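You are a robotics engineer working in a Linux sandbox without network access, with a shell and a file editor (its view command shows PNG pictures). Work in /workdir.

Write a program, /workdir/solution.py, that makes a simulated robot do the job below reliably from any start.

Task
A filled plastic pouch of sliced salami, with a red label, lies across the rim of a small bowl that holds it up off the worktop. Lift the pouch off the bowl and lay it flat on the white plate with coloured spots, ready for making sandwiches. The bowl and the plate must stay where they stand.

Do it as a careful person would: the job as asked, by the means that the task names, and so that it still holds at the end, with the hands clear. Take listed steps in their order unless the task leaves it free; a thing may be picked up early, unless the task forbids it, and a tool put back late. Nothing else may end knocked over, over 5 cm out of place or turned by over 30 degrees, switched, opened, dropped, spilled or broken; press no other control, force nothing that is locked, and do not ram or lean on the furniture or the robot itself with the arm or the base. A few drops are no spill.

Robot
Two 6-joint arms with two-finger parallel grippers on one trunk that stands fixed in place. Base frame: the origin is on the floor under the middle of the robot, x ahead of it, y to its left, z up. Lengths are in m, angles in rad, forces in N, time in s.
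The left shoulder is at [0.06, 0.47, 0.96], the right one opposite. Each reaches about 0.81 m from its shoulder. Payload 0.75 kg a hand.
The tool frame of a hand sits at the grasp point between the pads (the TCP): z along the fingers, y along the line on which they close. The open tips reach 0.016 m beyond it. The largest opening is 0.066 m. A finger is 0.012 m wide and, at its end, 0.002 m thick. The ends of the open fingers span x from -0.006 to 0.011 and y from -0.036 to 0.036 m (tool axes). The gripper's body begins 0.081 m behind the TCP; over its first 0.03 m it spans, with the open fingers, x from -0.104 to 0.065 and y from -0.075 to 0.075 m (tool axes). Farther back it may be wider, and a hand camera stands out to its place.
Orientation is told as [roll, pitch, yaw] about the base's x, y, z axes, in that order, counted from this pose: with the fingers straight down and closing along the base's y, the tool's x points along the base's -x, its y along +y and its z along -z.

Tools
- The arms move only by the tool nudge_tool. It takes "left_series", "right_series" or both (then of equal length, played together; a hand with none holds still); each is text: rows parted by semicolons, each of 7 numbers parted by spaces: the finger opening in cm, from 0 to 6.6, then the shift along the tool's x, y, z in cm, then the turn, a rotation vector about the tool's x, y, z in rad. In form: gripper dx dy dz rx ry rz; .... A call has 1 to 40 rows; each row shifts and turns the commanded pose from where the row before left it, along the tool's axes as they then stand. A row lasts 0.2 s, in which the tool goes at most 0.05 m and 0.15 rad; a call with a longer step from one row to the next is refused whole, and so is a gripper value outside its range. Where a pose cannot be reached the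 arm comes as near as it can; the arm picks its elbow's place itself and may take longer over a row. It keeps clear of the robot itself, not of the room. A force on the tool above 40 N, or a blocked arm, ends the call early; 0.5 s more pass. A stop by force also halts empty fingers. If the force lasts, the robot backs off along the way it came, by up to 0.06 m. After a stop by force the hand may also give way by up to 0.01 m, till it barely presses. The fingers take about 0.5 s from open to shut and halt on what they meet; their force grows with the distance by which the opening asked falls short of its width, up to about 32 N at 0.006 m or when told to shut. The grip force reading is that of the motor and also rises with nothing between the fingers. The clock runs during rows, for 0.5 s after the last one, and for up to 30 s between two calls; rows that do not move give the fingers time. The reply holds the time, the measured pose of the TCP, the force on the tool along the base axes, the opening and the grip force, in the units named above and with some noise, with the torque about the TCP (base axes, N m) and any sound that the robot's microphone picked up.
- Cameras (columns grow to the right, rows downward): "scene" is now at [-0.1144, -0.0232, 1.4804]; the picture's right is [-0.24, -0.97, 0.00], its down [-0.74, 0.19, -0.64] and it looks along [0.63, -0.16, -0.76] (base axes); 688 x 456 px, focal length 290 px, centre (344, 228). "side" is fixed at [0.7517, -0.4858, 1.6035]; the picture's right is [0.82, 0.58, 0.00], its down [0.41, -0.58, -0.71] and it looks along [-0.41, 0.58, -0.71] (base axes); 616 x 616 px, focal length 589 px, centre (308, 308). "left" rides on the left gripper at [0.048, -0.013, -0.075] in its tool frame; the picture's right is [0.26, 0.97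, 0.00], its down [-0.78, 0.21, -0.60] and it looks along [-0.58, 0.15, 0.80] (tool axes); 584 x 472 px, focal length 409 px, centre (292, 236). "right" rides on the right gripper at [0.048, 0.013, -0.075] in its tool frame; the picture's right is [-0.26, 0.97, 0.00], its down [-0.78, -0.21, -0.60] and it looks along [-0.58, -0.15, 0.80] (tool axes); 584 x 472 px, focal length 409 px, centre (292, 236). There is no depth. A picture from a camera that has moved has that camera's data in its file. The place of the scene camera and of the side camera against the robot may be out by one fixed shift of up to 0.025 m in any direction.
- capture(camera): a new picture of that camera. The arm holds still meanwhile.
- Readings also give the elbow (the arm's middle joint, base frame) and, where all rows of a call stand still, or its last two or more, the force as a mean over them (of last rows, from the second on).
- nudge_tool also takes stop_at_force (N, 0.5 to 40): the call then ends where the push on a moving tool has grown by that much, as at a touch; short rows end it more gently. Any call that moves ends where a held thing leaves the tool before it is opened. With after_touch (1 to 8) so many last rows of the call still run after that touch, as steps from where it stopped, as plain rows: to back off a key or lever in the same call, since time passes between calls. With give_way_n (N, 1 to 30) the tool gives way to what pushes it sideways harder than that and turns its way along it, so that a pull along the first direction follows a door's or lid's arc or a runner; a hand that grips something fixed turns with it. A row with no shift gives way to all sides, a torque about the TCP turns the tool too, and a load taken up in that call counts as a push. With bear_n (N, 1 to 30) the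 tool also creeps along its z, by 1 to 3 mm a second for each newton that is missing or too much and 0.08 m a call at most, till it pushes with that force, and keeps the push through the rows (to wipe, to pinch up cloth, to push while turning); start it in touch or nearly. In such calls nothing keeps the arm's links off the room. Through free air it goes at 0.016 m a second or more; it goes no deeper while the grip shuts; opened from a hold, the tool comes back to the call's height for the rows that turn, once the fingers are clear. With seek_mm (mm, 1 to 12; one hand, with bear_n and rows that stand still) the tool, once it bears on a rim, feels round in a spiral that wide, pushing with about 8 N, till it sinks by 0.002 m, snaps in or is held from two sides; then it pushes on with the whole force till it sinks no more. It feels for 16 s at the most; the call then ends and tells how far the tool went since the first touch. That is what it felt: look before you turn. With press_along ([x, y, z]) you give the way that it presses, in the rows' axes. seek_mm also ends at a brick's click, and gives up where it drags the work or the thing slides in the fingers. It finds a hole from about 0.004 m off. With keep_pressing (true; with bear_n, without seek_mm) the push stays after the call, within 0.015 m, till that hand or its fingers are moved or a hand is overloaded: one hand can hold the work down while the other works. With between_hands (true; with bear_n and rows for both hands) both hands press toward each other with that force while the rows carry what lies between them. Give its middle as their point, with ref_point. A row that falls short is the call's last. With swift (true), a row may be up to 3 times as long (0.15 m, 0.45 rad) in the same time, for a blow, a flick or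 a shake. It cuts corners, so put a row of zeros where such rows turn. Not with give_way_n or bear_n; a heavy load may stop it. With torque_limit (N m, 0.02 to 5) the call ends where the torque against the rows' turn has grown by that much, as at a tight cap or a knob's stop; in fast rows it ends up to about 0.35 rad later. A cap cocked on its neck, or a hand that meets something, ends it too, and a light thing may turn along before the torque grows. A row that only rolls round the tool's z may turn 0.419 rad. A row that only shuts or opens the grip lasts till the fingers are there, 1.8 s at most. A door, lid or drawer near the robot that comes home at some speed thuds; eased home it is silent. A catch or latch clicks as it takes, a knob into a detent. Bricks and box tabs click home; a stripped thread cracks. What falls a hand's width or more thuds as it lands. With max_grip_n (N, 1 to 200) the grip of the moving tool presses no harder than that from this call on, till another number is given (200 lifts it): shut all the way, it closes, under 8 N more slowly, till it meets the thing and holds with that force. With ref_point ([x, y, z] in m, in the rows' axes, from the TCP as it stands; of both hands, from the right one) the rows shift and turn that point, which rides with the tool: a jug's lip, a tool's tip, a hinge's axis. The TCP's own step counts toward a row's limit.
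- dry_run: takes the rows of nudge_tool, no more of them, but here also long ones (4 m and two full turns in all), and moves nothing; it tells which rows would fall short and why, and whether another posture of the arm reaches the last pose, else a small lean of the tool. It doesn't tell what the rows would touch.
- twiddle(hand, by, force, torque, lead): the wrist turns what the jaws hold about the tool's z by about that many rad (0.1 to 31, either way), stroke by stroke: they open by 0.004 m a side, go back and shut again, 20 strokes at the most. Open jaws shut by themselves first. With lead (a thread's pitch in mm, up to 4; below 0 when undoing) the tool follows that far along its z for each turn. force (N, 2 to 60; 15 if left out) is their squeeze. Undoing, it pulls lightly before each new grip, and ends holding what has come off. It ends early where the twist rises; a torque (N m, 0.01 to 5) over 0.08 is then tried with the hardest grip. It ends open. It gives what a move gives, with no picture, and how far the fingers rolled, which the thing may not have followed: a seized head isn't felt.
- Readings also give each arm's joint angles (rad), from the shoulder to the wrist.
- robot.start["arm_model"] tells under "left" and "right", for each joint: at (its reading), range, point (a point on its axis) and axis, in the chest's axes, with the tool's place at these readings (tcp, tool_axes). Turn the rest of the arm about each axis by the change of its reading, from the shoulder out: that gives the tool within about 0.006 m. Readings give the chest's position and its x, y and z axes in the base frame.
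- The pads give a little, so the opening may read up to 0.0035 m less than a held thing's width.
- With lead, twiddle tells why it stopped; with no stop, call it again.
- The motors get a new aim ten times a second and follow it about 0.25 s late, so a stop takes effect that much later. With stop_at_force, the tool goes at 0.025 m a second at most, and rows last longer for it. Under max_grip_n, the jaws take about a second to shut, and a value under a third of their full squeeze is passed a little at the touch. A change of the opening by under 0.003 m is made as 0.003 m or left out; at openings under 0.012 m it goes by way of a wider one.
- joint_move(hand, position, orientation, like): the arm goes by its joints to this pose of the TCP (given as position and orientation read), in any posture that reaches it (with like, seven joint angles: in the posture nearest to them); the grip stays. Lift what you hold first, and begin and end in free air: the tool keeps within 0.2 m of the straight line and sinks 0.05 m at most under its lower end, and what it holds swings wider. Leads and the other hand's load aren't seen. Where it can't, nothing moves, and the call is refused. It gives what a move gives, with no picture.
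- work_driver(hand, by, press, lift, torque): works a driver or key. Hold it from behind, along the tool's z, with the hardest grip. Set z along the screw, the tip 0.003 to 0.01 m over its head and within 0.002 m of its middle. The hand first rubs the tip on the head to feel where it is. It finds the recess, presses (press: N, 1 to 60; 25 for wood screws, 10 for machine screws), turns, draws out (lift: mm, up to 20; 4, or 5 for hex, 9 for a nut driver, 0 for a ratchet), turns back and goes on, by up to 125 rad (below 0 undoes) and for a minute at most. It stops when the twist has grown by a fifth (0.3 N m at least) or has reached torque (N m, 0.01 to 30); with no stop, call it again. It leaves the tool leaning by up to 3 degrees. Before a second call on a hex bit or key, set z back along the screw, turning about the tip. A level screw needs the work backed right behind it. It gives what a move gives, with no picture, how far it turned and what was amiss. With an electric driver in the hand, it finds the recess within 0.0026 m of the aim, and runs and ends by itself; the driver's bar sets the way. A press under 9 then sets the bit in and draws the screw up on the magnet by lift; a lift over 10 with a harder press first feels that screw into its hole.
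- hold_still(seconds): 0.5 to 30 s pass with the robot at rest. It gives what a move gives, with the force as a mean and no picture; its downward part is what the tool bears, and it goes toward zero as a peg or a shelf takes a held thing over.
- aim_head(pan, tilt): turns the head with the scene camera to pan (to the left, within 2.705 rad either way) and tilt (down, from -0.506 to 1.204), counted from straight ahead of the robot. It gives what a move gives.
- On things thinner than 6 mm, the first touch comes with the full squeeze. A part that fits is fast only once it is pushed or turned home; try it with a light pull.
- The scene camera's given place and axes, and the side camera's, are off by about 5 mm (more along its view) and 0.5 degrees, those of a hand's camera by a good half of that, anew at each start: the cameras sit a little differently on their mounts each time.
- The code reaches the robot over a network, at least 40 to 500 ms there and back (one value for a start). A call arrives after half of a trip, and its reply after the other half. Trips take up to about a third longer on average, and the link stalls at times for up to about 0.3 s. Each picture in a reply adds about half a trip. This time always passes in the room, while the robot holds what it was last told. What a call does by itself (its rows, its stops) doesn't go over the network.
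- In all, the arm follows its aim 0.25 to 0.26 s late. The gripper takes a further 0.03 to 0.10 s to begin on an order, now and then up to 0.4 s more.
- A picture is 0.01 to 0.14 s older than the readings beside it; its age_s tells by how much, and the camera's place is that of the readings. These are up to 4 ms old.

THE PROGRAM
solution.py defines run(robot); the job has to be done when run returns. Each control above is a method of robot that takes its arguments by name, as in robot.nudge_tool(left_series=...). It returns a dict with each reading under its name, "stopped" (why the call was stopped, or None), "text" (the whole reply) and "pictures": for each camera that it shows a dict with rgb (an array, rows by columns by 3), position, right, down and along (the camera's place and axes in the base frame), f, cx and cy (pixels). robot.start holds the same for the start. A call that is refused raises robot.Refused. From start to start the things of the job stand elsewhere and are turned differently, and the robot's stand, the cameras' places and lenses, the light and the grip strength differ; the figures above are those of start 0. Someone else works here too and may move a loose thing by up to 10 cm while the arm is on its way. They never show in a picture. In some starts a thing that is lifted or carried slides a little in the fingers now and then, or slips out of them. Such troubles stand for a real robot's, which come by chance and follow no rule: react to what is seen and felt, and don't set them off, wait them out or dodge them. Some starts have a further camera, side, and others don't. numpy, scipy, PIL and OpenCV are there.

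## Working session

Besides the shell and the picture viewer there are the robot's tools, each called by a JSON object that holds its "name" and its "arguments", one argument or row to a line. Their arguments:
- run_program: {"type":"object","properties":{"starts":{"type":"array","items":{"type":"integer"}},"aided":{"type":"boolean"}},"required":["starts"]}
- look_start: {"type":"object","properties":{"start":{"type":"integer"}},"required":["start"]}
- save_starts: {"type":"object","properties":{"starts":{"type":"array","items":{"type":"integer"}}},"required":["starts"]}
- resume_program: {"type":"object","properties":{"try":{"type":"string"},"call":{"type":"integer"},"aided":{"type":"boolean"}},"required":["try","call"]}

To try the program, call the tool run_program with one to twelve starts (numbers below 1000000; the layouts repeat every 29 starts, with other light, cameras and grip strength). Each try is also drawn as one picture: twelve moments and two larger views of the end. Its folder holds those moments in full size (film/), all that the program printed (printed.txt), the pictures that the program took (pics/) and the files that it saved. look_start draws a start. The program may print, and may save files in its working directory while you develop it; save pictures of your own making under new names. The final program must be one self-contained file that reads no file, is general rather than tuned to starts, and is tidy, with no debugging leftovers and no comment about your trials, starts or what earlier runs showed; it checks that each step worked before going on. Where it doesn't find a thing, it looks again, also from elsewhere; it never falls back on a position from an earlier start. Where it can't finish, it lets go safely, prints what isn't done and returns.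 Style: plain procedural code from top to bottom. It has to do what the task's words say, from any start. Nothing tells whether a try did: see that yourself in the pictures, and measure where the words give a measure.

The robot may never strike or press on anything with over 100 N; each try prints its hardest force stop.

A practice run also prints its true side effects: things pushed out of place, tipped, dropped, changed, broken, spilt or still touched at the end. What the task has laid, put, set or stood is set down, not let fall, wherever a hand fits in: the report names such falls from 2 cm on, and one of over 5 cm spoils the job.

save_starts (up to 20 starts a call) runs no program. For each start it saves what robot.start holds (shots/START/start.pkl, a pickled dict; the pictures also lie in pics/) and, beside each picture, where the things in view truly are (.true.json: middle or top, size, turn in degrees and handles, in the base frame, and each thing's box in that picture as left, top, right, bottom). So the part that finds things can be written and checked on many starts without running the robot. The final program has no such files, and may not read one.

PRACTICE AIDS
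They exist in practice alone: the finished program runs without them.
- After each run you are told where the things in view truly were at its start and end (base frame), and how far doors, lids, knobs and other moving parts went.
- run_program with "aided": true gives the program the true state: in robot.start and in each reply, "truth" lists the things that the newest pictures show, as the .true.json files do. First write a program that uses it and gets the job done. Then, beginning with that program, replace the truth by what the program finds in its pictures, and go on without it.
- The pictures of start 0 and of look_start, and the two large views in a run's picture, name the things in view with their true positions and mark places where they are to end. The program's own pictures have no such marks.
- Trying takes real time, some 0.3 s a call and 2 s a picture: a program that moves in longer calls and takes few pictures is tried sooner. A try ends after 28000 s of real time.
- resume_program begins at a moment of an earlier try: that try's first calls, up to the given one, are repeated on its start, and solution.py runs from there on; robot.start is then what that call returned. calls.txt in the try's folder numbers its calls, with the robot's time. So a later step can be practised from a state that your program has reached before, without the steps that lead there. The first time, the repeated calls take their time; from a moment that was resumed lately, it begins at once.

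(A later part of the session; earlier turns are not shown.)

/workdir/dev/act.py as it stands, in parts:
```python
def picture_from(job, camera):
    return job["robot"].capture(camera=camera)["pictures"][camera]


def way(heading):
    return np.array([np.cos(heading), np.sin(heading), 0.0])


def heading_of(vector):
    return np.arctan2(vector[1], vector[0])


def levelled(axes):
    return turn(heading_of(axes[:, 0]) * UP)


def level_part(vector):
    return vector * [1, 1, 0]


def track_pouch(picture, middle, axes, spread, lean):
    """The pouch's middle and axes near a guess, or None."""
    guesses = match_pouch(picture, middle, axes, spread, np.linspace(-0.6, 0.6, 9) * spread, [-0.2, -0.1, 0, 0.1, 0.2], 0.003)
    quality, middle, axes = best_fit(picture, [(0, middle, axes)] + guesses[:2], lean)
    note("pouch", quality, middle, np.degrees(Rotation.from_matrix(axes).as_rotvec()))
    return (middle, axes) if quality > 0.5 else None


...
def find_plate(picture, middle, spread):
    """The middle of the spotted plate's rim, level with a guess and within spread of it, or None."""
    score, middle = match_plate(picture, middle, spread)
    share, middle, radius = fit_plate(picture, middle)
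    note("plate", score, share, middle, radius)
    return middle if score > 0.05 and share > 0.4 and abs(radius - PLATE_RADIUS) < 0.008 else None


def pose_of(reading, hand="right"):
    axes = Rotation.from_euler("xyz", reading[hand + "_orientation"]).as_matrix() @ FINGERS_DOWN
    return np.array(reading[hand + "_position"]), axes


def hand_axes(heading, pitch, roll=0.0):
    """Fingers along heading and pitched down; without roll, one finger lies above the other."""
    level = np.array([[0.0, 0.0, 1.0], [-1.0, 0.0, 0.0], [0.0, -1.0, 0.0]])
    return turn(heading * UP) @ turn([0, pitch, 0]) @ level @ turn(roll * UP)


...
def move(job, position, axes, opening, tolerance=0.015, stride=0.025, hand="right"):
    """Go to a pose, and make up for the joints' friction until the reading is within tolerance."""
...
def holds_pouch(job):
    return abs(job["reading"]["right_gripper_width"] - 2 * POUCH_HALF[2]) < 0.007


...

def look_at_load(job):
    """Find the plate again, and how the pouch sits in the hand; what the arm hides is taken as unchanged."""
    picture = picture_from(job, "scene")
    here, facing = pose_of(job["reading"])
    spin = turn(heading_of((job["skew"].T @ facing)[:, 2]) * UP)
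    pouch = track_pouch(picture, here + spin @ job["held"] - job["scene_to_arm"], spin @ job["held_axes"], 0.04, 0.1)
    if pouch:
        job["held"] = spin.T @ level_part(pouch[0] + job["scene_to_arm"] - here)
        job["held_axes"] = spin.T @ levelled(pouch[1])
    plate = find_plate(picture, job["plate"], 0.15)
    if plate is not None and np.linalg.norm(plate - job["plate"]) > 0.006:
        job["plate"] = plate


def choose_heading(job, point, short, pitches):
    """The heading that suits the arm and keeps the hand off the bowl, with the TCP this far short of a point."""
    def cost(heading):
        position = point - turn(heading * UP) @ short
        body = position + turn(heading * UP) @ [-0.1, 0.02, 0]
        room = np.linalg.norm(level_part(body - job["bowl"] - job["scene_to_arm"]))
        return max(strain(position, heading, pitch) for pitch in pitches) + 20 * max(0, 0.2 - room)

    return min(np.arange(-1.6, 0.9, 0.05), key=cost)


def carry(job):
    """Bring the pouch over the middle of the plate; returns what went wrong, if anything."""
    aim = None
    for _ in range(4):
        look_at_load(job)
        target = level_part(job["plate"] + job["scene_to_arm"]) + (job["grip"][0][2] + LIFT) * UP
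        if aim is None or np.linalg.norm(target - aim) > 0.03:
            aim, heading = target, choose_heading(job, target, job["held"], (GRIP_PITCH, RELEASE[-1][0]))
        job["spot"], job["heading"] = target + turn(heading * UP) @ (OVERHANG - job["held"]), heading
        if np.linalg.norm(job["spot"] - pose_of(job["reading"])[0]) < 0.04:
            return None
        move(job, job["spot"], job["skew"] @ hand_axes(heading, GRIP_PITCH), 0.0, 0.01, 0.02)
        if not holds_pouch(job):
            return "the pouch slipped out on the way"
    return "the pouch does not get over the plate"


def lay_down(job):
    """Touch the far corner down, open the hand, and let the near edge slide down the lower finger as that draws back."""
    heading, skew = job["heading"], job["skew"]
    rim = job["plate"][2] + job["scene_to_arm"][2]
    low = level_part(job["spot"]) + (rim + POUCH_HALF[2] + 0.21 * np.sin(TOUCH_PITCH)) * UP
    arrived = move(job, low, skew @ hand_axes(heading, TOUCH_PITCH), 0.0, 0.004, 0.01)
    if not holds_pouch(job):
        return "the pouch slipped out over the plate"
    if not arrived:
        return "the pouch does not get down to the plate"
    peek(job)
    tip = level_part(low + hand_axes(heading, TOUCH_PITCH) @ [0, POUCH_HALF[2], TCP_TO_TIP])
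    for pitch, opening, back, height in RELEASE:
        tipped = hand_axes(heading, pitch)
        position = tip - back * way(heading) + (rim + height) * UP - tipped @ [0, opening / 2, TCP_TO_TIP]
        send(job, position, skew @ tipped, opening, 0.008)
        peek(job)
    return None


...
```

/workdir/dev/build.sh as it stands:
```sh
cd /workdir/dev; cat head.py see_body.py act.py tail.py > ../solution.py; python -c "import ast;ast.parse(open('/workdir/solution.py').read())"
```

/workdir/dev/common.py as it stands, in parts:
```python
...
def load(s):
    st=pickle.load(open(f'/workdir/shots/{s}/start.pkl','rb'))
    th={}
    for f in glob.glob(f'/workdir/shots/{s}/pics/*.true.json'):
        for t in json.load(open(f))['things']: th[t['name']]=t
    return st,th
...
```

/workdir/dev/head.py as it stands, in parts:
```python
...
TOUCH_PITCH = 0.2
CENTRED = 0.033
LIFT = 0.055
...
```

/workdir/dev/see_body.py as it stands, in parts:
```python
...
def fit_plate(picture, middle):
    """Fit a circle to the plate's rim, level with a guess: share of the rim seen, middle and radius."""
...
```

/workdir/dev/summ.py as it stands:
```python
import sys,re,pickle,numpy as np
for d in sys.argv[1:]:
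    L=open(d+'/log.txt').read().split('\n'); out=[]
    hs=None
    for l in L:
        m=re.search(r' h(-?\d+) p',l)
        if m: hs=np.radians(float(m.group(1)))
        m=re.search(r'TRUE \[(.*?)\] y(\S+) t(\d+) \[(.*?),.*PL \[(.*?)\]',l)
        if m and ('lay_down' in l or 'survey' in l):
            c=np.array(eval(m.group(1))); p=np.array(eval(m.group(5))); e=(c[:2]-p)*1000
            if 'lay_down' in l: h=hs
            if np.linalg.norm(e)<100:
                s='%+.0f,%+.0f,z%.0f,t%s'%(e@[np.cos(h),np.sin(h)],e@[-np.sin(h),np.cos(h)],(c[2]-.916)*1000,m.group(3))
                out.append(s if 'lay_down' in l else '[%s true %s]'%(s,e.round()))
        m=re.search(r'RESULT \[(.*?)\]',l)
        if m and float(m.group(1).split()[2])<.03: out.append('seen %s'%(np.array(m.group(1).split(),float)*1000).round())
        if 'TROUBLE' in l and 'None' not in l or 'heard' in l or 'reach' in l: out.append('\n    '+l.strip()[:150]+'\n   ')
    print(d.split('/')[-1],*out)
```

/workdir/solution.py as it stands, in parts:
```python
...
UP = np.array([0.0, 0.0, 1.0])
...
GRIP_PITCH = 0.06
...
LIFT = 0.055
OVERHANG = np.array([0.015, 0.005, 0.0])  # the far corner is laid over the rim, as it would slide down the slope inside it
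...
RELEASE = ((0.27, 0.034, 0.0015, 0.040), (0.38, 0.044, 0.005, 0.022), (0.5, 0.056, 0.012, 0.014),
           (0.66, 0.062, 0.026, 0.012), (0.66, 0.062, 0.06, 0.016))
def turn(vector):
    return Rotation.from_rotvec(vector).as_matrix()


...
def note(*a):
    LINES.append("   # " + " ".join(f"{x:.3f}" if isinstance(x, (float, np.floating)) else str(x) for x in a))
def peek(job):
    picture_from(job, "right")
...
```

View /workdir/runs/016_start17/film.png

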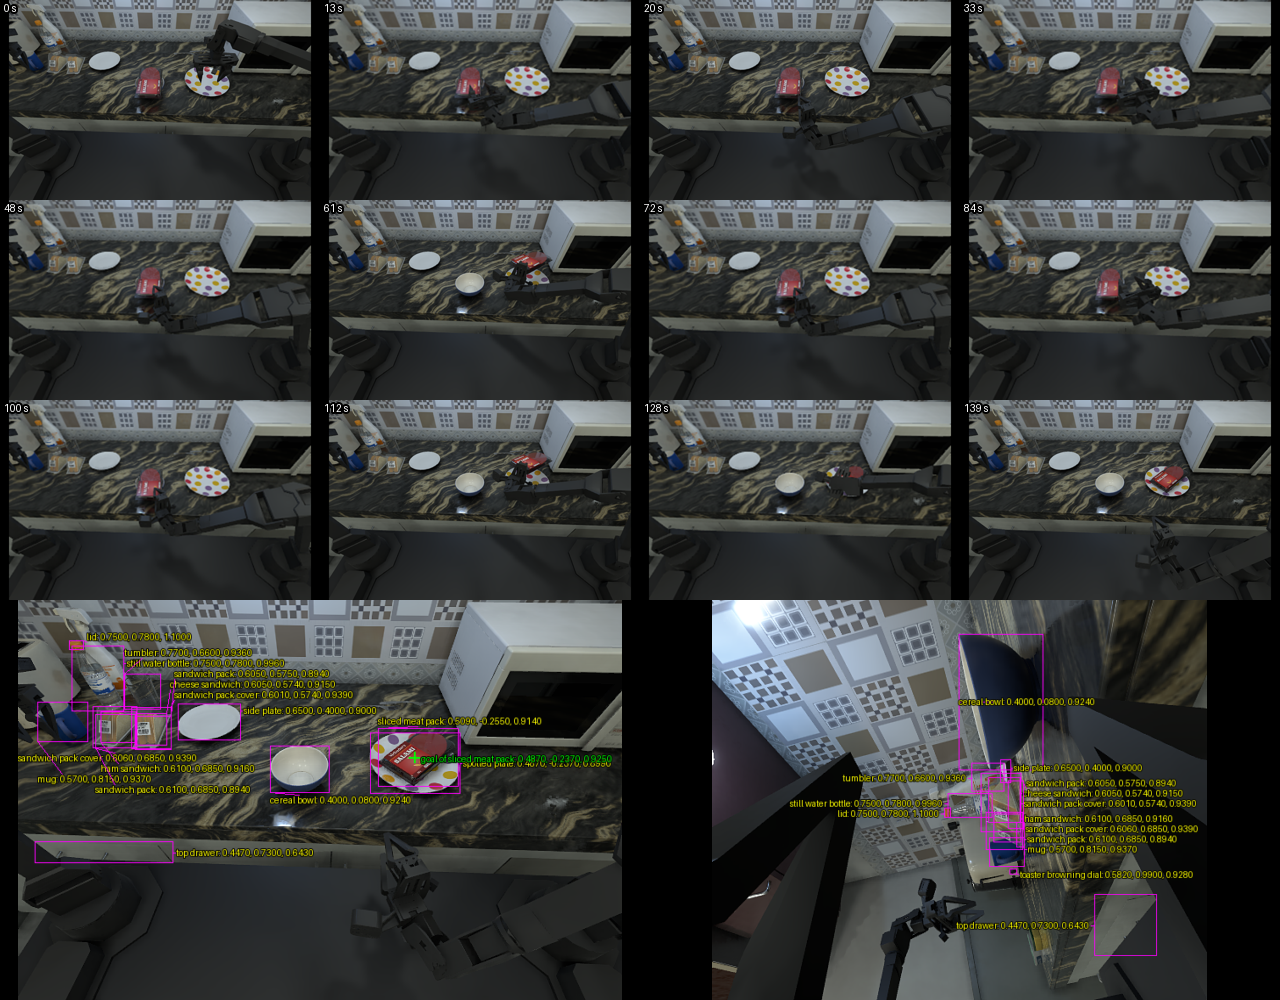

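```bash
cd /workdir/dev; cat head.py see_body.py > /tmp/sb.py; cat > t_still.py <<'E'
import sys,glob,pickle,re,numpy as np
sys.path.insert(0,'/tmp'); from sb import *
rng=np.random.default_rng(0); A=[];B=[]
for d in sorted(glob.glob('../runs/01[23456]_*')):
    L=open(d+'/log.txt').read().split('\n')
    log=dict(pickle.load(open(d+'/log.pkl','rb')))
    pl=np.array(re.search(r'\[(.*?)\]',[l for l in L if '# plate' in l][0]).group(1).split(),float)
    n=[l.split()[0] for l in L if 'look_at_load' in l and 'captu' in l][1]
    p=log[n]['pictures']['scene']
    s,m,r=fit_plate(p,pl); A.append((s,np.linalg.norm(m-pl),r))
    fa=0
    for k in range(20):
        a=rng.uniform(0,6.3); g=pl+rng.uniform(.03,.1)*np.array([np.cos(a),np.sin(a),0])
        s2,m2,r2=fit_plate(p,g); B.append((s2,np.linalg.norm(m2-g),r2)); fa+= s2>.15 and B[-1][1]<.008 and abs(r2-.124)<.008
    print(d[8:],'%.2f %.1f %.1f'%(s,A[-1][1]*1000,r*1000),'false',fa,end=' | ')
E
python3 t_still.py
```

```text
012_start1 0.43 0.9 124.5 false 0 | 012_start10 0.61 0.5 125.5 false 4 | 012_start12 0.36 0.7 125.2 false 5 | 012_start2 0.41 0.9 126.0 false 1 | 012_start3 0.34 5.3 124.9 false 2 | 012_start4 0.30 1.0 126.6 false 4 | 012_start5 0.45 0.2 126.1 false 4 | 012_start6 0.50 0.2 125.1 false 2 | 012_start8 0.36 1.0 124.7 false 2 | 012_start9 0.47 0.4 126.1 false 1 | 013_start13 0.51 0.7 126.1 false 2 | 013_start14 0.45 0.4 126.1 false 6 | 013_start15 0.39 0.7 125.4 false 2 | 013_start16 0.53 0.4 126.2 false 4 | 013_start30 0.39 0.6 124.9 false 0 | 013_start34 0.38 0.5 125.4 false 2 | 013_start35 0.53 0.8 125.1 false 1 | 013_start41 0.36 2.4 125.7 false 2 | 014_start1 0.41 0.8 124.7 false 0 | 014_start16 0.53 0.4 126.2 false 1 | 014_start17 0.33 0.6 125.4 false 4 | 014_start18 0.53 0.5 125.5 false 1 | 014_start19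 0.42 0.5 125.2 false 3 | 014_start33 0.38 0.3 126.4 false 0 | 014_start40 0.53 0.5 124.9 false 1 | 014_start41 0.34 2.7 125.6 false 6 | 015_start59 0.42 0.3 125.5 false 1 | 015_start60 0.38 1.2 124.9 false 4 | 015_start62 0.33 1.3 125.9 false 2 | 015_start65 0.46 0.2 125.3 false 3 | 015_start69 0.53 0.5 125.7 false 4 | 015_start75 0.40 0.7 125.9 false 1 | 015_start76 0.55 0.4 126.2 false 4 | 015_start77 0.44 0.5 125.7 false 1 | 016_start12 0.34 1.8 124.8 false 2 | 016_start17 0.32 0.6 125.3 false 2 | 016_start4 0.32 1.2 126.3 false 1 | 
```

```bash
cd /workdir/dev; python3 - <<'E'
a=open('act.py').read()
i=a.index('def look_at_load(job):'); j=a.index('def choose_heading(')
a=a[:i]+'''def look_at_load(job):
    """Take a picture and see how the pouch sits in the hand; if the arm hides it, it is taken as unchanged."""
    picture = picture_from(job, "scene")
    here, facing = pose_of(job["reading"])
    spin = turn(heading_of((job["skew"].T @ facing)[:, 2]) * UP)
    pouch = track_pouch(picture, here + spin @ job["held"] - job["scene_to_arm"], spin @ job["held_axes"], 0.04, 0.1)
    if pouch:
        job["held"] = spin.T @ level_part(pouch[0] + job["scene_to_arm"] - here)
        job["held_axes"] = spin.T @ levelled(pouch[1])
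    return picture


'''+a[j:]
i=a.index('def carry(job):'); j=a.index('def lay_down(')
a=a[:i]+'''def carry(job):
    """Bring the pouch over the middle of the plate; returns what went wrong, if anything."""
    grip, facing = job["grip"]
    for attempt in range(3):
        plate = find_plate(look_at_load(job), job["plate"], 0.15)
        unmoved = plate is not None and np.linalg.norm(plate - job["plate"]) < 0.006
        if plate is not None and not unmoved:
            job["plate"] = plate
        target = level_part(job["plate"] + job["scene_to_arm"]) + (grip[2] + LIFT) * UP
        heading = choose_heading(job, target, job["held"], (GRIP_PITCH, RELEASE[-1][0]))
        spin = turn(heading * UP)
        arrived = move(job, target + spin @ (OVERHANG - job["held"]), job["skew"] @ hand_axes(heading, GRIP_PITCH), 0.0, 0.01, 0.02)
        if not holds_pouch(job):
            return "the pouch slipped out on the way"
        if not arrived:
            return "the pouch does not get over the plate"

        # The pouch now hides most of the plate. If the rest of the rim is not in its place, look again from the bowl.
        share, plate, _ = fit_plate(look_at_load(job), job["plate"])
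        note("rim", share, plate - job["plate"])
        if (share > 0.27 and np.linalg.norm(plate - job["plate"]) < 0.008) or (attempt > 0 and unmoved):
            job["spot"], job["heading"] = target + spin @ (OVERHANG - job["held"]), heading
            return None
        move(job, grip + LIFT * UP, facing, 0.0, 0.015, 0.02)
    return "the plate is not where it was seen"


'''+a[j:]
open('act.py','w').write(a)
E
sed -i 's/s2>.15/s2>.27/' t_still.py; python3 t_still.py | grep -o "false [0-9]*" | awk '{s+=$2;n+=20} END{print s,n}'
grep -h "carry" ../runs/01[2345]_*/log.txt | grep nudge | grep -c reach
printf 'def run(robot):\n    robot.hold_still(seconds=0.5)\n' > ../solution.py
```

```text
1 740
0
```

{"name": "run_program", "arguments": {
  "starts": [2],
  "aided": true
}}

```text
start 2: the program ran to its end; ended at 1 s after 1 calls; force stops 0; side effects: none; picture: runs/017_start2/film.png
truly, at the start (base frame, m): sliced meat pack middle [0.4, 0.08, 0.967], turned 0.0 degrees; spotted plate middle [0.505, -0.208, 0.899], turned -152.0 degrees; sandwich pack cover middle [0.606, 0.685, 0.939], turned -96.0 degrees; ham sandwich middle [0.61, 0.685, 0.916]; sandwich pack cover middle [0.601, 0.574, 0.939], turned -82.0 degrees; mug middle [0.57, 0.815, 0.937], turned -140.0 degrees; cheese sandwich middle [0.604, 0.575, 0.915]; sandwich pack middle [0.61, 0.685, 0.894], turned -96.0 degrees; sandwich pack middle [0.605, 0.575, 0.894], turned -82.0 degrees; cereal bowl middle [0.4, 0.08, 0.924], turned -90.0 degrees; toaster browning dial middle [0.582, 0.99, 0.928], turned to 100.0 degrees (shut 0.0, open 250.0); still water bottle middle [0.75, 0.78, 0.996], turned -90.0 degrees; side plate middle [0.65, 0.4, 0.9], turned -90.0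 degrees; tumbler middle [0.77, 0.66, 0.936], turned -90.0 degrees; microwave door middle [0.575, -0.602, 1.043], turned to 0.0 degrees (shut 0.0, open 98.0)
truly, at the end (base frame, m): sliced meat pack middle [0.4, 0.08, 0.967], turned 0.0 degrees; spotted plate middle [0.505, -0.208, 0.899], turned -152.0 degrees; sandwich pack cover middle [0.606, 0.685, 0.939], turned -96.0 degrees; ham sandwich middle [0.61, 0.685, 0.916]; sandwich pack cover middle [0.601, 0.574, 0.939], turned -82.0 degrees; mug middle [0.57, 0.815, 0.937], turned -140.0 degrees; cheese sandwich middle [0.604, 0.575, 0.915]; sandwich pack middle [0.61, 0.685, 0.894], turned -96.0 degrees; sandwich pack middle [0.605, 0.575, 0.894], turned -82.0 degrees; cereal bowl middle [0.4, 0.08, 0.924], turned -90.0 degrees; toaster browning dial middle [0.582, 0.99, 0.928], turned to 100.0 degrees (shut 0.0, open 250.0); still water bottle middle [0.75, 0.78, 0.996], turned -90.0 degrees; side plate middle [0.65, 0.4, 0.9], turned -90.0 degrees; tumbler middle [0.77, 0.66, 0.936], turned -90.0 degrees; microwave door middle [0.575, -0.602, 1.043], turned to 0.0 degrees (shut 0.0, open 98.0)
truly, parts that move: toaster browning dial turns from 0 (shut) to 250 (open) degrees: 100 at the start, 100 to 100 on the way, 100 at the end; microwave door turns from 0 (shut) to 98 (open) degrees: 0 at the start, 0 to 0 on the way, 0 at the end
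```

```bash
cd /workdir/dev; grep -A2 "^RELEASE" ../runs/013_start13/solution.py ../runs/012_start1/solution.py | cut -d/ -f3- ; grep -A18 "^def lay_down" ../runs/013_start13/solution.py | tail -9; python3 summ.py ../runs/013_* ../runs/012_* | cut -c1-200
```

```text
013_start13/solution.py:RELEASE_PITCH = 0.56
013_start13/solution.py-LIFT = 0.055
013_start13/solution.py-OVERHANG = 0.016  # the far corner is laid over the rim, as it would slide down the slope inside it
--
012_start1/solution.py:RELEASE_PITCH = 0.45
012_start1/solution.py-LIFT = 0.055
012_start1/solution.py-OVERHANG = 0.013  # the far corner is laid over the rim, as it would slide down the slope inside it
    peek(job)
    edge = low + hand_axes(heading, TOUCH_PITCH) @ [0, POUCH_HALF[2], -0.018]
    for pitch, opening, back, sink in ((0.27, 0.034, 0.001, -0.004), (0.38, 0.044, 0.003, 0.012), (RELEASE_PITCH, 0.052, 0.005, 0.016)):
        tipped = hand_axes(heading, pitch)
        low = edge - back * way(heading) - sink * UP - tipped @ [0, opening / 2, -0.018]
        send(job, low, skew @ tipped, opening, 0.005)
        peek(job)
    send(job, low - 0.05 * way(heading), skew @ tipped, opening, 0.025)
    peek(job)
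013_start13 +14,-1,z21,t10 +12,+0,z12,t5 +14,-0,z13,t6 +17,-3,z9,t4 +13,-5,z0,t1 [+13,-5,z0,t1 true [11. -8.]] seen [12. -9.  9.]
013_start14 +15,-0,z25,t12 +13,-1,z15,t7 +15,-1,z16,t8 +20,-4,z11,t5 +18,-8,z-1,t2 [+18,-8,z-1,t2 true [ 16. -12.]] seen [ 17. -12.   8.]
013_start15 +11,+1,z26,t12 +10,-1,z16,t7 +12,-0,z18,t8 +16,-2,z13,t6 +11,-7,z0,t1 [+11,-7,z0,t1 true [  8. -10.]] seen [ 13. -11.   6.]
013_start16 +9,-5,z22,t10 +7,-3,z14,t6 +8,-2,z16,t7 +8,-2,z13,t6 -20,-1,z7,t7 [-32,-0,z0,t1 true [-32.   3.]] seen [-30.   2.   9.] [-30,+4,z-1,t2 true [-29.   7.]] seen [-28.   6.  10.] [-12,+11,z0,t
013_start30 +3,-2,z25,t10 +3,-3,z16,t8 +3,-2,z16,t7 +7,-1,z13,t5 +8,-4,z1,t1 [+8,-4,z1,t1 true [ 5. -7.]] seen [ 15. -12.   3.]
013_start34 +9,-3,z22,t10 +7,-4,z13,t5 +8,-2,z14,t6 +15,-4,z10,t5 +15,-6,z-1,t1 [+15,-6,z-1,t1 true [ 12. -10.]] seen [ 14. -11.   7.]
013_start35 +16,-4,z21,t11 +14,-7,z13,t6 +14,-4,z14,t6 +14,-5,z11,t5 +9,-6,z0,t1 [+9,-6,z0,t1 true [ 8. -8.]] seen [ 12. -10.   5.]
013_start41 +14,-7,z24,t8 +14,-5,z16,t8 +13,-5,z13,t6 +14,-4,z9,t4 +0,-8,z2,t0 [+0,-8,z2,t0 true [-4. -7.]] seen [-3. -8. 11.]
012_start1 +0,-2,z25,t11 -4,-3,z18,t10 -7,-4,z18,t10 -8,-4,z15,t9 -25,-5,z9,t10 -38,-5,z9,t10 [-45,-5,z-1,t2 true [-42.  18.]] seen [-31.  14.   1.]
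012_start10 +9,-4,z25,t8 +9,-5,z16,t7 +9,-4,z15,t7 +9,-3,z12,t5 +6,-6,z10,t4 +13,-6,z0,t1 [+13,-6,z0,t1 true [ 10. -10.]] seen [ 12. -12.   7.]
012_start12 +7,-3,z24,t8 +6,-1,z17,t7 +6,-1,z13,t6 +5,-2,z11,t4 +1,-3,z9,t4 -20,-1,z7,t7 [-34,+1,z-1,t2 true [-29.  17.]] seen [-25.  15.   5.]
012_start2 +13,-0,z26,t12 +12,-1,z18,t9 +12,-1,z20,t9 +12,-2,z17,t8 +11,-3,z15,t7 +24,-9,z-2,t3 [+24,-9,z-2,t3 true [ 19. -17.]] seen [ 18. -16.   9.]
012_start3 +7,-1,z26,t12 +8,-2,z21,t10 +7,-1,z18,t8 +10,-3,z14,t6 +13,-7,z-1,t1 +13,-7,z-1,t1 [+13,-7,z-1,t1 true [  9. -12.]] seen [ 10. -14.   8.]
012_start4 +6,-2,z22,t10 +5,-3,z16,t7 +6,-3,z15,t6 +7,-4,z12,t5 +13,-5,z0,t1 +13,-5,z0,t1 [+13,-5,z0,t1 true [  5. -13.]] seen [  5. -13.   9.]
012_start5 +7,+1,z25,t10 +5,-0,z16,t7 +5,-0,z16,t7 +7,+1,z14,t6 +2,+1,z15,t7 -22,-2,z7,t7 [-47,-3,z-2,t4 true [-45.  13.]] seen [-40.  11.   5.]
012_start6 +2,+4,z24,t12 -1,+1,z17,t9 -4,+0,z17,t9 -5,+1,z15,t9 -21,-0,z12,t10 -33,-1,z7,t9 [-45,-2,z-1,t3 true [-44.   7.]] seen [-38.   5.   2.]
012_start8 +5,-2,z24,t10 +4,-3,z19,t9 +4,-1,z18,t8 +5,-2,z14,t6 +5,-5,z12,t6 +13,-7,z0,t1 [+13,-7,z0,t1 true [  7. -13.]] seen [ 10. -15.   6.]
012_start9 +10,-2,z27,t10 +9,-1,z20,t9 +9,-1,z18,t8 +9,-1,z15,t6 +7,-2,z14,t6 +10,-6,z0,t1 [+10,-6,z0,t1 true [ 8. -8.]] seen [10. -9.  9.]
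```

```bash
cd /workdir/dev; python3 - <<'E'
h=open('head.py').read()
i=h.index('OVERHANG =')
h=h[:i]+'''OVERHANG = 0.018  # the far corner is laid over the rim, as it would slide down the slope inside it

# Steps of the release: the hand's pitch, its opening, how far the lower fingertip is drawn back, that tip's height
# over the rim, and the length of a row.
RELEASE = ((0.27, 0.034, 0.0015, 0.040, 0.005), (0.38, 0.044, 0.005, 0.022, 0.005),
           (0.58, 0.054, 0.010, 0.012, 0.005), (0.60, 0.056, 0.060, 0.013, 0.025))
'''
h=h.replace("CENTRED = 0.033","CENTRED = 0.028")
open('head.py','w').write(h)
a=open('act.py').read()
a=a.replace("for pitch, opening, back, height in RELEASE:","for pitch, opening, back, height, stride in RELEASE:").replace("skew @ tipped, opening, 0.008)","skew @ tipped, opening, stride)")
a=a.replace('''        spin = turn(heading * UP)
        arrived = move(job, target + spin @ (OVERHANG - job["held"]), job["skew"] @ hand_axes(heading, GRIP_PITCH), 0.0, 0.01, 0.02)
''','''        target, spin = target + OVERHANG * way(heading), turn(heading * UP)
        arrived = move(job, target - spin @ job["held"], job["skew"] @ hand_axes(heading, GRIP_PITCH), 0.0, 0.01, 0.02)
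''').replace('''target + spin @ (OVERHANG - job["held"]), heading''','''target - spin @ job["held"], heading''')
a=a.replace("    peek(job)\n    tip","    tip").replace("        peek(job)\n","")
open('act.py','w').write(a)
E
sh build.sh; python3 -c "import ast;ast.parse(open('../solution.py').read())"; grep -n "peek\|OVERHANG" act.py
```

```text
223:        target, spin = target + OVERHANG * way(heading), turn(heading * UP)
```

{"name": "run_program", "arguments": {
  "starts": [100022,100026,100027,100033,100037,100023,100025,100038,100021,100030]
}}

```text
start 100022: the program ran to its end; ended at 51 s after 32 calls; force stops 0; side effects: none; picture: runs/018_start100022/film.png
truly, at the start (base frame, m): sliced meat pack middle [0.5, 0.03, 0.967], turned 0.0 degrees; spotted plate middle [0.508, -0.261, 0.899], turned 73.0 degrees; mug middle [0.67, 0.765, 0.937], turned -140.0 degrees; sandwich pack cover middle [0.706, 0.635, 0.939], turned -96.0 degrees; cereal bowl middle [0.5, 0.03, 0.924], turned -90.0 degrees; ham sandwich middle [0.71, 0.635, 0.916]; sandwich pack middle [0.71, 0.635, 0.894], turned -96.0 degrees; sandwich pack cover middle [0.701, 0.524, 0.939], turned -82.0 degrees; cheese sandwich middle [0.704, 0.525, 0.915]; sandwich pack middle [0.705, 0.525, 0.894], turned -82.0 degrees; top drawer middle [0.547, 0.68, 0.643], slid to 0.0 (shut 0.0, open 0.38)
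truly, at the end (base frame, m): sliced meat pack middle [0.521, -0.276, 0.915], turned -51.0 degrees; spotted plate middle [0.508, -0.261, 0.899], turned 73.0 degrees; mug middle [0.67, 0.765, 0.937], turned -140.0 degrees; sandwich pack cover middle [0.706, 0.635, 0.939], turned -96.0 degrees; ham sandwich middle [0.71, 0.635, 0.916]; sandwich pack middle [0.71, 0.635, 0.894], turned -96.0 degrees; sandwich pack cover middle [0.701, 0.524, 0.939], turned -82.0 degrees; cheese sandwich middle [0.704, 0.525, 0.915]; sandwich pack middle [0.705, 0.525, 0.894], turned -82.0 degrees; cereal bowl middle [0.5, 0.03, 0.924], turned -90.0 degrees; toaster browning dial middle [0.682, 0.94, 0.928], turned to 100.0 degrees (shut 0.0, open 250.0); top drawer middle [0.547, 0.68, 0.643], slid to 0.0 (shut 0.0, open 0.38)
truly, parts that move: top drawer slides from 0 (shut) to 380 (open) mm: 0 at the start, 0 to 0 on the way, 0 at the end; toaster browning dial turns from 0 (shut) to 250 (open) degrees: 100 at the start, 100 to 100 on the way, 100 at the end
Done: the pouch lies flat on the spotted plate.

start 100026: the program ran to its end; ended at 53 s after 30 calls; force stops 0; side effects: none; picture: runs/018_start100026/film.png
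truly, at the start (base frame, m): sliced meat pack middle [0.45, 0.08, 0.967], turned 0.0 degrees; spotted plate middle [0.522, -0.19, 0.899], turned 151.0 degrees; sandwich pack cover middle [0.656, 0.685, 0.939], turned -96.0 degrees; mug middle [0.62, 0.815, 0.937], turned -140.0 degrees; ham sandwich middle [0.66, 0.685, 0.916]; sandwich pack cover middle [0.651, 0.574, 0.939], turned -82.0 degrees; sandwich pack middle [0.66, 0.685, 0.894], turned -96.0 degrees; cheese sandwich middle [0.655, 0.574, 0.915]; sandwich pack middle [0.655, 0.575, 0.894], turned -82.0 degrees; cereal bowl middle [0.45, 0.08, 0.924], turned -90.0 degrees; top drawer middle [0.497, 0.73, 0.643], slid to 0.0 (shut 0.0, open 0.38)
truly, at the end (base frame, m): sliced meat pack middle [0.542, -0.206, 0.914], turned -39.0 degrees; spotted plate middle [0.522, -0.19, 0.899], turned 151.0 degrees; sandwich pack cover middle [0.656, 0.685, 0.939], turned -96.0 degrees; mug middle [0.62, 0.815, 0.937], turned -140.0 degrees; ham sandwich middle [0.66, 0.685, 0.916]; sandwich pack cover middle [0.651, 0.574, 0.939], turned -82.0 degrees; sandwich pack middle [0.66, 0.685, 0.894], turned -96.0 degrees; cheese sandwich middle [0.655, 0.574, 0.915]; sandwich pack middle [0.655, 0.575, 0.894], turned -82.0 degrees; cereal bowl middle [0.45, 0.08, 0.924], turned -90.0 degrees; toaster browning dial middle [0.632, 0.99, 0.928], turned to 100.0 degrees (shut 0.0, open 250.0); top drawer middle [0.497, 0.73, 0.643], slid to 0.0 (shut 0.0, open 0.38)
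truly, parts that move: top drawer slides from 0 (shut) to 380 (open) mm: 0 at the start, 0 to 0 on the way, 0 at the end; toaster browning dial turns from 0 (shut) to 250 (open) degrees: 100 at the start, 100 to 100 on the way, 100 at the end
Done: the pouch lies flat on the spotted plate.

start 100027: the program ran to its end; ended at 56 s after 33 calls; force stops 0; side effects: none; picture: runs/018_start100027/film.png
truly, at the start (base frame, m): sliced meat pack middle [0.45, 0.08, 0.967], turned 0.0 degrees; spotted plate middle [0.424, -0.17, 0.899], turned -107.0 degrees; cereal bowl middle [0.45, 0.08, 0.924], turned -90.0 degrees; mug middle [0.62, 0.815, 0.937], turned -140.0 degrees; sandwich pack cover middle [0.656, 0.685, 0.939], turned -96.0 degrees; ham sandwich middle [0.66, 0.685, 0.916]; sandwich pack cover middle [0.651, 0.574, 0.939], turned -82.0 degrees; sandwich pack middle [0.66, 0.685, 0.894], turned -96.0 degrees; cheese sandwich middle [0.655, 0.574, 0.915]; sandwich pack middle [0.655, 0.575, 0.894], turned -82.0 degrees; top drawer middle [0.497, 0.73, 0.643], slid to 0.0 (shut 0.0, open 0.38)
truly, at the end (base frame, m): sliced meat pack middle [0.443, -0.183, 0.914], turned -34.0 degrees; spotted plate middle [0.424, -0.17, 0.899], turned -107.0 degrees; mug middle [0.62, 0.815, 0.937], turned -140.0 degrees; sandwich pack cover middle [0.656, 0.685, 0.939], turned -96.0 degrees; ham sandwich middle [0.66, 0.685, 0.916]; sandwich pack cover middle [0.651, 0.574, 0.939], turned -82.0 degrees; sandwich pack middle [0.66, 0.685, 0.894], turned -96.0 degrees; cheese sandwich middle [0.655, 0.574, 0.915]; cereal bowl middle [0.45, 0.08, 0.924], turned -90.0 degrees; sandwich pack middle [0.655, 0.575, 0.894], turned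 -82.0 degrees; toaster browning dial middle [0.632, 0.99, 0.928], turned to 100.0 degrees (shut 0.0, open 250.0); top drawer middle [0.497, 0.73, 0.643], slid to 0.0 (shut 0.0, open 0.38)
truly, parts that move: top drawer slides from 0 (shut) to 380 (open) mm: 0 at the start, 0 to 0 on the way, 0 at the end; toaster browning dial turns from 0 (shut) to 250 (open) degrees: 100 at the start, 100 to 100 on the way, 100 at the end
Done: the pouch lies flat on the spotted plate.

start 100033: the program ran to its end; ended at 107 s after 65 calls; force stops 0; side effects: none; picture: runs/018_start100033/film.png
truly, at the start (base frame, m): sliced meat pack middle [0.5, 0.08, 0.967], turned 0.0 degrees; spotted plate middle [0.462, -0.321, 0.899], turned 177.0 degrees; sandwich pack cover middle [0.706, 0.685, 0.939], turned -96.0 degrees; sandwich pack cover middle [0.701, 0.574, 0.939], turned -82.0 degrees; ham sandwich middle [0.71, 0.685, 0.916]; cheese sandwich middle [0.705, 0.574, 0.915]; mug middle [0.67, 0.815, 0.937], turned -140.0 degrees; sandwich pack middle [0.71, 0.685, 0.894], turned -96.0 degrees; sandwich pack middle [0.705, 0.575, 0.894], turned -82.0 degrees; microwave door middle [0.675, -0.602, 1.043], turned to 0.0 degrees (shut 0.0, open 98.0)
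truly, at the end (base frame, m): sliced meat pack middle [0.462, -0.333, 0.912], turned -42.0 degrees; spotted plate middle [0.487, -0.355, 0.899], turned -167.0 degrees; sandwich pack cover middle [0.706, 0.685, 0.939], turned -96.0 degrees; sandwich pack cover middle [0.701, 0.574, 0.939], turned -82.0 degrees; ham sandwich middle [0.71, 0.685, 0.916]; cheese sandwich middle [0.705, 0.574, 0.915]; mug middle [0.67, 0.815, 0.937], turned -140.0 degrees; sandwich pack middle [0.71, 0.685, 0.894], turned -96.0 degrees; sandwich pack middle [0.705, 0.575, 0.894], turned -82.0 degrees; cereal bowl middle [0.503, 0.082, 0.924], turned -90.0 degrees
truly, parts that move: microwave door turns from 0 (shut) to 98 (open) degrees: 0 at the start, 0 to 0 on the way, 0 at the end
Done: the pouch lies flat on the spotted plate.

start 100037: the program ran to its end; ended at 48 s after 33 calls; force stops 0; side effects: none; picture: runs/018_start100037/film.png
truly, at the start (base frame, m): sliced meat pack middle [0.5, 0.13, 0.967], turned 0.0 degrees; spotted plate middle [0.507, -0.122, 0.899], turned 68.0 degrees; cereal bowl middle [0.5, 0.13, 0.924], turned -90.0 degrees; sandwich pack cover middle [0.706, 0.735, 0.939], turned -96.0 degrees; mug middle [0.67, 0.865, 0.937], turned -140.0 degrees; sandwich pack cover middle [0.701, 0.624, 0.939], turned -82.0 degrees; ham sandwich middle [0.71, 0.735, 0.916]; cheese sandwich middle [0.704, 0.625, 0.915]; sandwich pack middle [0.71, 0.735, 0.894], turned -96.0 degrees; sandwich pack middle [0.705, 0.625, 0.894], turned -82.0 degrees
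truly, at the end (base frame, m): sliced meat pack middle [0.505, -0.123, 0.918], turned -34.0 degrees; spotted plate middle [0.507, -0.122, 0.899], turned 68.0 degrees; sandwich pack cover middle [0.706, 0.735, 0.939], turned -96.0 degrees; mug middle [0.67, 0.865, 0.937], turned -140.0 degrees; sandwich pack cover middle [0.701, 0.624, 0.939], turned -82.0 degrees; ham sandwich middle [0.71, 0.735, 0.916]; cheese sandwich middle [0.704, 0.625, 0.915]; sandwich pack middle [0.71, 0.735, 0.894], turned -96.0 degrees; cereal bowl middle [0.5, 0.13, 0.924], turned -90.0 degrees; sandwich pack middle [0.705, 0.625, 0.894], turned -82.0 degrees
Done: the pouch lies flat on the spotted plate.

start 100023: the program ran to its end; ended at 93 s after 52 calls; force stops 0; side effects: none; picture: runs/018_start100023/film.png
truly, at the start (base frame, m): sliced meat pack middle [0.4, 0.08, 0.967], turned 0.0 degrees; spotted plate middle [0.505, -0.208, 0.899], turned -152.0 degrees; cereal bowl middle [0.4, 0.08, 0.924], turned -90.0 degrees
truly, at the end (base frame, m): sliced meat pack middle [0.503, -0.205, 0.918], turned -40.0 degrees; spotted plate middle [0.505, -0.208, 0.899], turned -152.0 degrees; sandwich pack cover middle [0.601, 0.574, 0.939], turned -82.0 degrees; sandwich pack cover middle [0.606, 0.685, 0.939], turned -96.0 degrees; cheese sandwich middle [0.605, 0.574, 0.915]; ham sandwich middle [0.61, 0.685, 0.916]; sandwich pack middle [0.605, 0.575, 0.894], turned -82.0 degrees; cereal bowl middle [0.4, 0.08, 0.924], turned -90.0 degrees; sandwich pack middle [0.61, 0.685, 0.894], turned -96.0 degrees; mug middle [0.57, 0.815, 0.937], turned -140.0 degrees; side plate middle [0.65, 0.4, 0.9], turned -90.0 degrees; lid middle [0.75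, 0.78, 1.1], turned -90.0 degrees; still water bottle middle [0.75, 0.78, 0.996], turned -90.0 degrees; tumbler middle [0.77, 0.66, 0.936], turned -90.0 degrees
truly, parts that move: microwave door turns from 0 (shut) to 98 (open) degrees: 0 at the start, 0 to 0 on the way, 0 at the end
Done: the pouch lies flat on the spotted plate.

start 100025: the program ran to its end; ended at 108 s after 59 calls; force stops 0; side effects: plate spotted was pushed out of place; picture: runs/018_start100025/film.png
truly, at the start (base frame, m): sliced meat pack middle [0.45, 0.03, 0.967], turned 0.0 degrees; spotted plate middle [0.435, -0.389, 0.899], turned 161.0 degrees; sandwich pack cover middle [0.651, 0.524, 0.939], turned -82.0 degrees; cheese sandwich middle [0.655, 0.524, 0.915]; microwave door middle [0.625, -0.652, 1.043], turned to 0.0 degrees (shut 0.0, open 98.0); sandwich pack middle [0.655, 0.525, 0.894], turned -82.0 degrees; sandwich pack cover middle [0.656, 0.635, 0.939], turned -96.0 degrees; ham sandwich middle [0.66, 0.635, 0.916]; sandwich pack middle [0.66, 0.635, 0.894], turned -96.0 degrees; side plate middle [0.7, 0.35, 0.9], turned -90.0 degrees; mug middle [0.62, 0.765, 0.937], turned -140.0 degrees
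truly, at the end (base frame, m): sliced meat pack middle [0.425, -0.345, 0.912], turned -72.0 degrees; spotted plate middle [0.415, -0.312, 0.899], turned 158.0 degrees; sandwich pack cover middle [0.651, 0.524, 0.939], turned -82.0 degrees; cheese sandwich middle [0.655, 0.524, 0.915]; sandwich pack middle [0.655, 0.525, 0.894], turned -82.0 degrees; cereal bowl middle [0.45, 0.03, 0.924], turned -90.0 degrees; sandwich pack cover middle [0.656, 0.635, 0.939], turned -96.0 degrees; ham sandwich middle [0.66, 0.635, 0.916]; sandwich pack middle [0.66, 0.635, 0.894], turned -96.0 degrees; side plate middle [0.7, 0.35, 0.9], turned -90.0 degrees; mug middle [0.62, 0.765, 0.937], turned -140.0 degrees
truly, parts that move: microwave door turns from 0 (shut) to 98 (open) degrees: 0 at the start, 0 to 0 on the way, 0 at the end; microwave 1 minute key slides from 0 (shut) to 2 (open) mm: -0 at the start, -0 to -0 on the way, -0 at the end; microwave medium power key slides from 0 (shut) to 2 (open) mm: -0 at the start, -0 to -0 on the way, -0 at the end; microwave stop key slides from 0 (shut) to 2 (open) mm: -0 at the start, -0 to -0 on the way, -0 at the end; microwave 10 seconds key slides from 0 (shut) to 2 (open) mm: -0 at the start, -0 to -0 on the way, -0 at the end; microwave low power key slides from 0 (shut) to 2 (open) mm: -0 at the start, -0 to -0 on the way, -0 at the end; microwave start key slides from 0 (shut) to 2 (open) mm: -0 at the start, -0 to -0 on the way, -0 at the end
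Done: the pouch lies flat on the spotted plate.

start 100038: the program ran to its end; ended at 52 s after 32 calls; force stops 0; side effects: none; picture: runs/018_start100038/film.png
truly, at the start (base frame, m): sliced meat pack middle [0.4, 0.08, 0.967], turned 0.0 degrees; spotted plate middle [0.487, -0.237, 0.899], turned -170.0 degrees; sandwich pack cover middle [0.606, 0.685, 0.939], turned -96.0 degrees; ham sandwich middle [0.61, 0.685, 0.916]; sandwich pack cover middle [0.601, 0.574, 0.939], turned -82.0 degrees; cheese sandwich middle [0.604, 0.575, 0.915]; mug middle [0.57, 0.815, 0.937], turned -140.0 degrees; sandwich pack middle [0.61, 0.685, 0.894], turned -96.0 degrees; sandwich pack middle [0.605, 0.575, 0.894], turned -82.0 degrees; cereal bowl middle [0.4, 0.08, 0.924], turned -90.0 degrees; still water bottle middle [0.75, 0.78, 0.996], turned -90.0 degrees; side plate middle [0.65, 0.4, 0.9], turned -90.0 degrees; tumbler middle [0.77, 0.66, 0.936], turned -90.0 degrees; top drawer middle [0.447, 0.73, 0.643], slid to 0.0 (shut 0.0, open 0.38)
truly, at the end (base frame, m): sliced meat pack middle [0.5, -0.249, 0.915], turned -48.0 degrees; spotted plate middle [0.487, -0.237, 0.899], turned -170.0 degrees; sandwich pack cover middle [0.606, 0.685, 0.939], turned -96.0 degrees; ham sandwich middle [0.61, 0.685, 0.916]; sandwich pack cover middle [0.601, 0.574, 0.939], turned -82.0 degrees; cheese sandwich middle [0.604, 0.575, 0.915]; mug middle [0.57, 0.815, 0.937], turned -140.0 degrees; sandwich pack middle [0.61, 0.685, 0.894], turned -96.0 degrees; sandwich pack middle [0.605, 0.575, 0.894], turned -82.0 degrees; cereal bowl middle [0.4, 0.08, 0.924], turned -90.0 degrees; lid middle [0.75, 0.78, 1.1], turned -90.0 degrees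; still water bottle middle [0.75, 0.78, 0.996], turned -90.0 degrees; toaster browning dial middle [0.582, 0.99, 0.928], turned to 100.0 degrees (shut 0.0, open 250.0); side plate middle [0.65, 0.4, 0.9], turned -90.0 degrees; tumbler middle [0.77, 0.66, 0.936], turned -90.0 degrees; top drawer middle [0.447, 0.73, 0.643], slid to 0.0 (shut 0.0, open 0.38)
truly, parts that move: top drawer slides from 0 (shut) to 380 (open) mm: 0 at the start, 0 to 0 on the way, 0 at the end; toaster browning dial turns from 0 (shut) to 250 (open) degrees: 100 at the start, 100 to 100 on the way, 100 at the end
Done: the pouch lies flat on the spotted plate.

start 100021: the program ran to its end; ended at 49 s after 31 calls; force stops 0; side effects: none; picture: runs/018_start100021/film.png
truly, at the start (base frame, m): sliced meat pack middle [0.5, 0.13, 0.967], turned 0.0 degrees; spotted plate middle [0.495, -0.118, 0.899], turned -89.0 degrees; cereal bowl middle [0.5, 0.13, 0.924], turned -90.0 degrees; sandwich pack cover middle [0.706, 0.735, 0.939], turned -96.0 degrees; mug middle [0.67, 0.865, 0.937], turned -140.0 degrees; ham sandwich middle [0.71, 0.735, 0.916]; sandwich pack cover middle [0.701, 0.624, 0.939], turned -82.0 degrees; cheese sandwich middle [0.704, 0.625, 0.915]; sandwich pack middle [0.71, 0.735, 0.894], turned -96.0 degrees; sandwich pack middle [0.705, 0.625, 0.894], turned -82.0 degrees
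truly, at the end (base frame, m): sliced meat pack middle [0.511, -0.126, 0.915], turned -28.0 degrees; spotted plate middle [0.495, -0.118, 0.899], turned -89.0 degrees; sandwich pack cover middle [0.706, 0.735, 0.939], turned -96.0 degrees; mug middle [0.67, 0.865, 0.937], turned -140.0 degrees; ham sandwich middle [0.71, 0.735, 0.916]; sandwich pack cover middle [0.701, 0.624, 0.939], turned -82.0 degrees; cheese sandwich middle [0.704, 0.625, 0.915]; sandwich pack middle [0.71, 0.735, 0.894], turned -96.0 degrees; sandwich pack middle [0.705, 0.625, 0.894], turned -82.0 degrees; cereal bowl middle [0.5, 0.13, 0.924], turned -90.0 degrees
Done: the pouch lies flat on the spotted plate.

start 100030: the program ran to its end; ended at 74 s after 47 calls; force stops 0; side effects: none; picture: runs/018_start100030/film.png
truly, at the start (base frame, m): sliced meat pack middle [0.45, 0.03, 0.967], turned 0.0 degrees; spotted plate middle [0.507, -0.213, 0.899], turned -170.0 degrees; cereal bowl middle [0.45, 0.03, 0.924], turned -90.0 degrees; mug middle [0.62, 0.765, 0.937], turned -140.0 degrees; sandwich pack cover middle [0.656, 0.635, 0.939], turned -96.0 degrees; ham sandwich middle [0.66, 0.635, 0.916]; sandwich pack middle [0.66, 0.635, 0.894], turned -96.0 degrees; sandwich pack cover middle [0.651, 0.524, 0.939], turned -82.0 degrees; cheese sandwich middle [0.654, 0.525, 0.915]; sandwich pack middle [0.655, 0.525, 0.894], turned -82.0 degrees; still water bottle middle [0.8, 0.73, 0.996], turned -90.0 degrees
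truly, at the end (base frame, m): sliced meat pack middle [0.498, -0.198, 0.916], turned -41.0 degrees; spotted plate middle [0.507, -0.213, 0.899], turned -170.0 degrees; mug middle [0.62, 0.765, 0.937], turned -140.0 degrees; sandwich pack cover middle [0.656, 0.635, 0.939], turned -96.0 degrees; ham sandwich middle [0.66, 0.635, 0.916]; cereal bowl middle [0.45, 0.03, 0.924], turned -90.0 degrees; sandwich pack middle [0.66, 0.635, 0.894], turned -96.0 degrees; sandwich pack cover middle [0.651, 0.524, 0.939], turned -82.0 degrees; cheese sandwich middle [0.654, 0.525, 0.915]; sandwich pack middle [0.655, 0.525, 0.894], turned -82.0 degrees; toaster browning dial middle [0.632, 0.94, 0.928], turned to 100.0 degrees (shut 0.0, open 250.0); lid middle [0.8, 0.73, 1.1], turned -90.0 degrees; still water bottle middle [0.8, 0.73, 0.996], turned -90.0 degrees
truly, parts that move: microwave door turns from 0 (shut) to 98 (open) degrees: 0 at the start, 0 to 0 on the way, 0 at the end; toaster browning dial turns from 0 (shut) to 250 (open) degrees: 100 at the start, 100 to 100 on the way, 100 at the end
Done: the pouch lies flat on the spotted plate.
```

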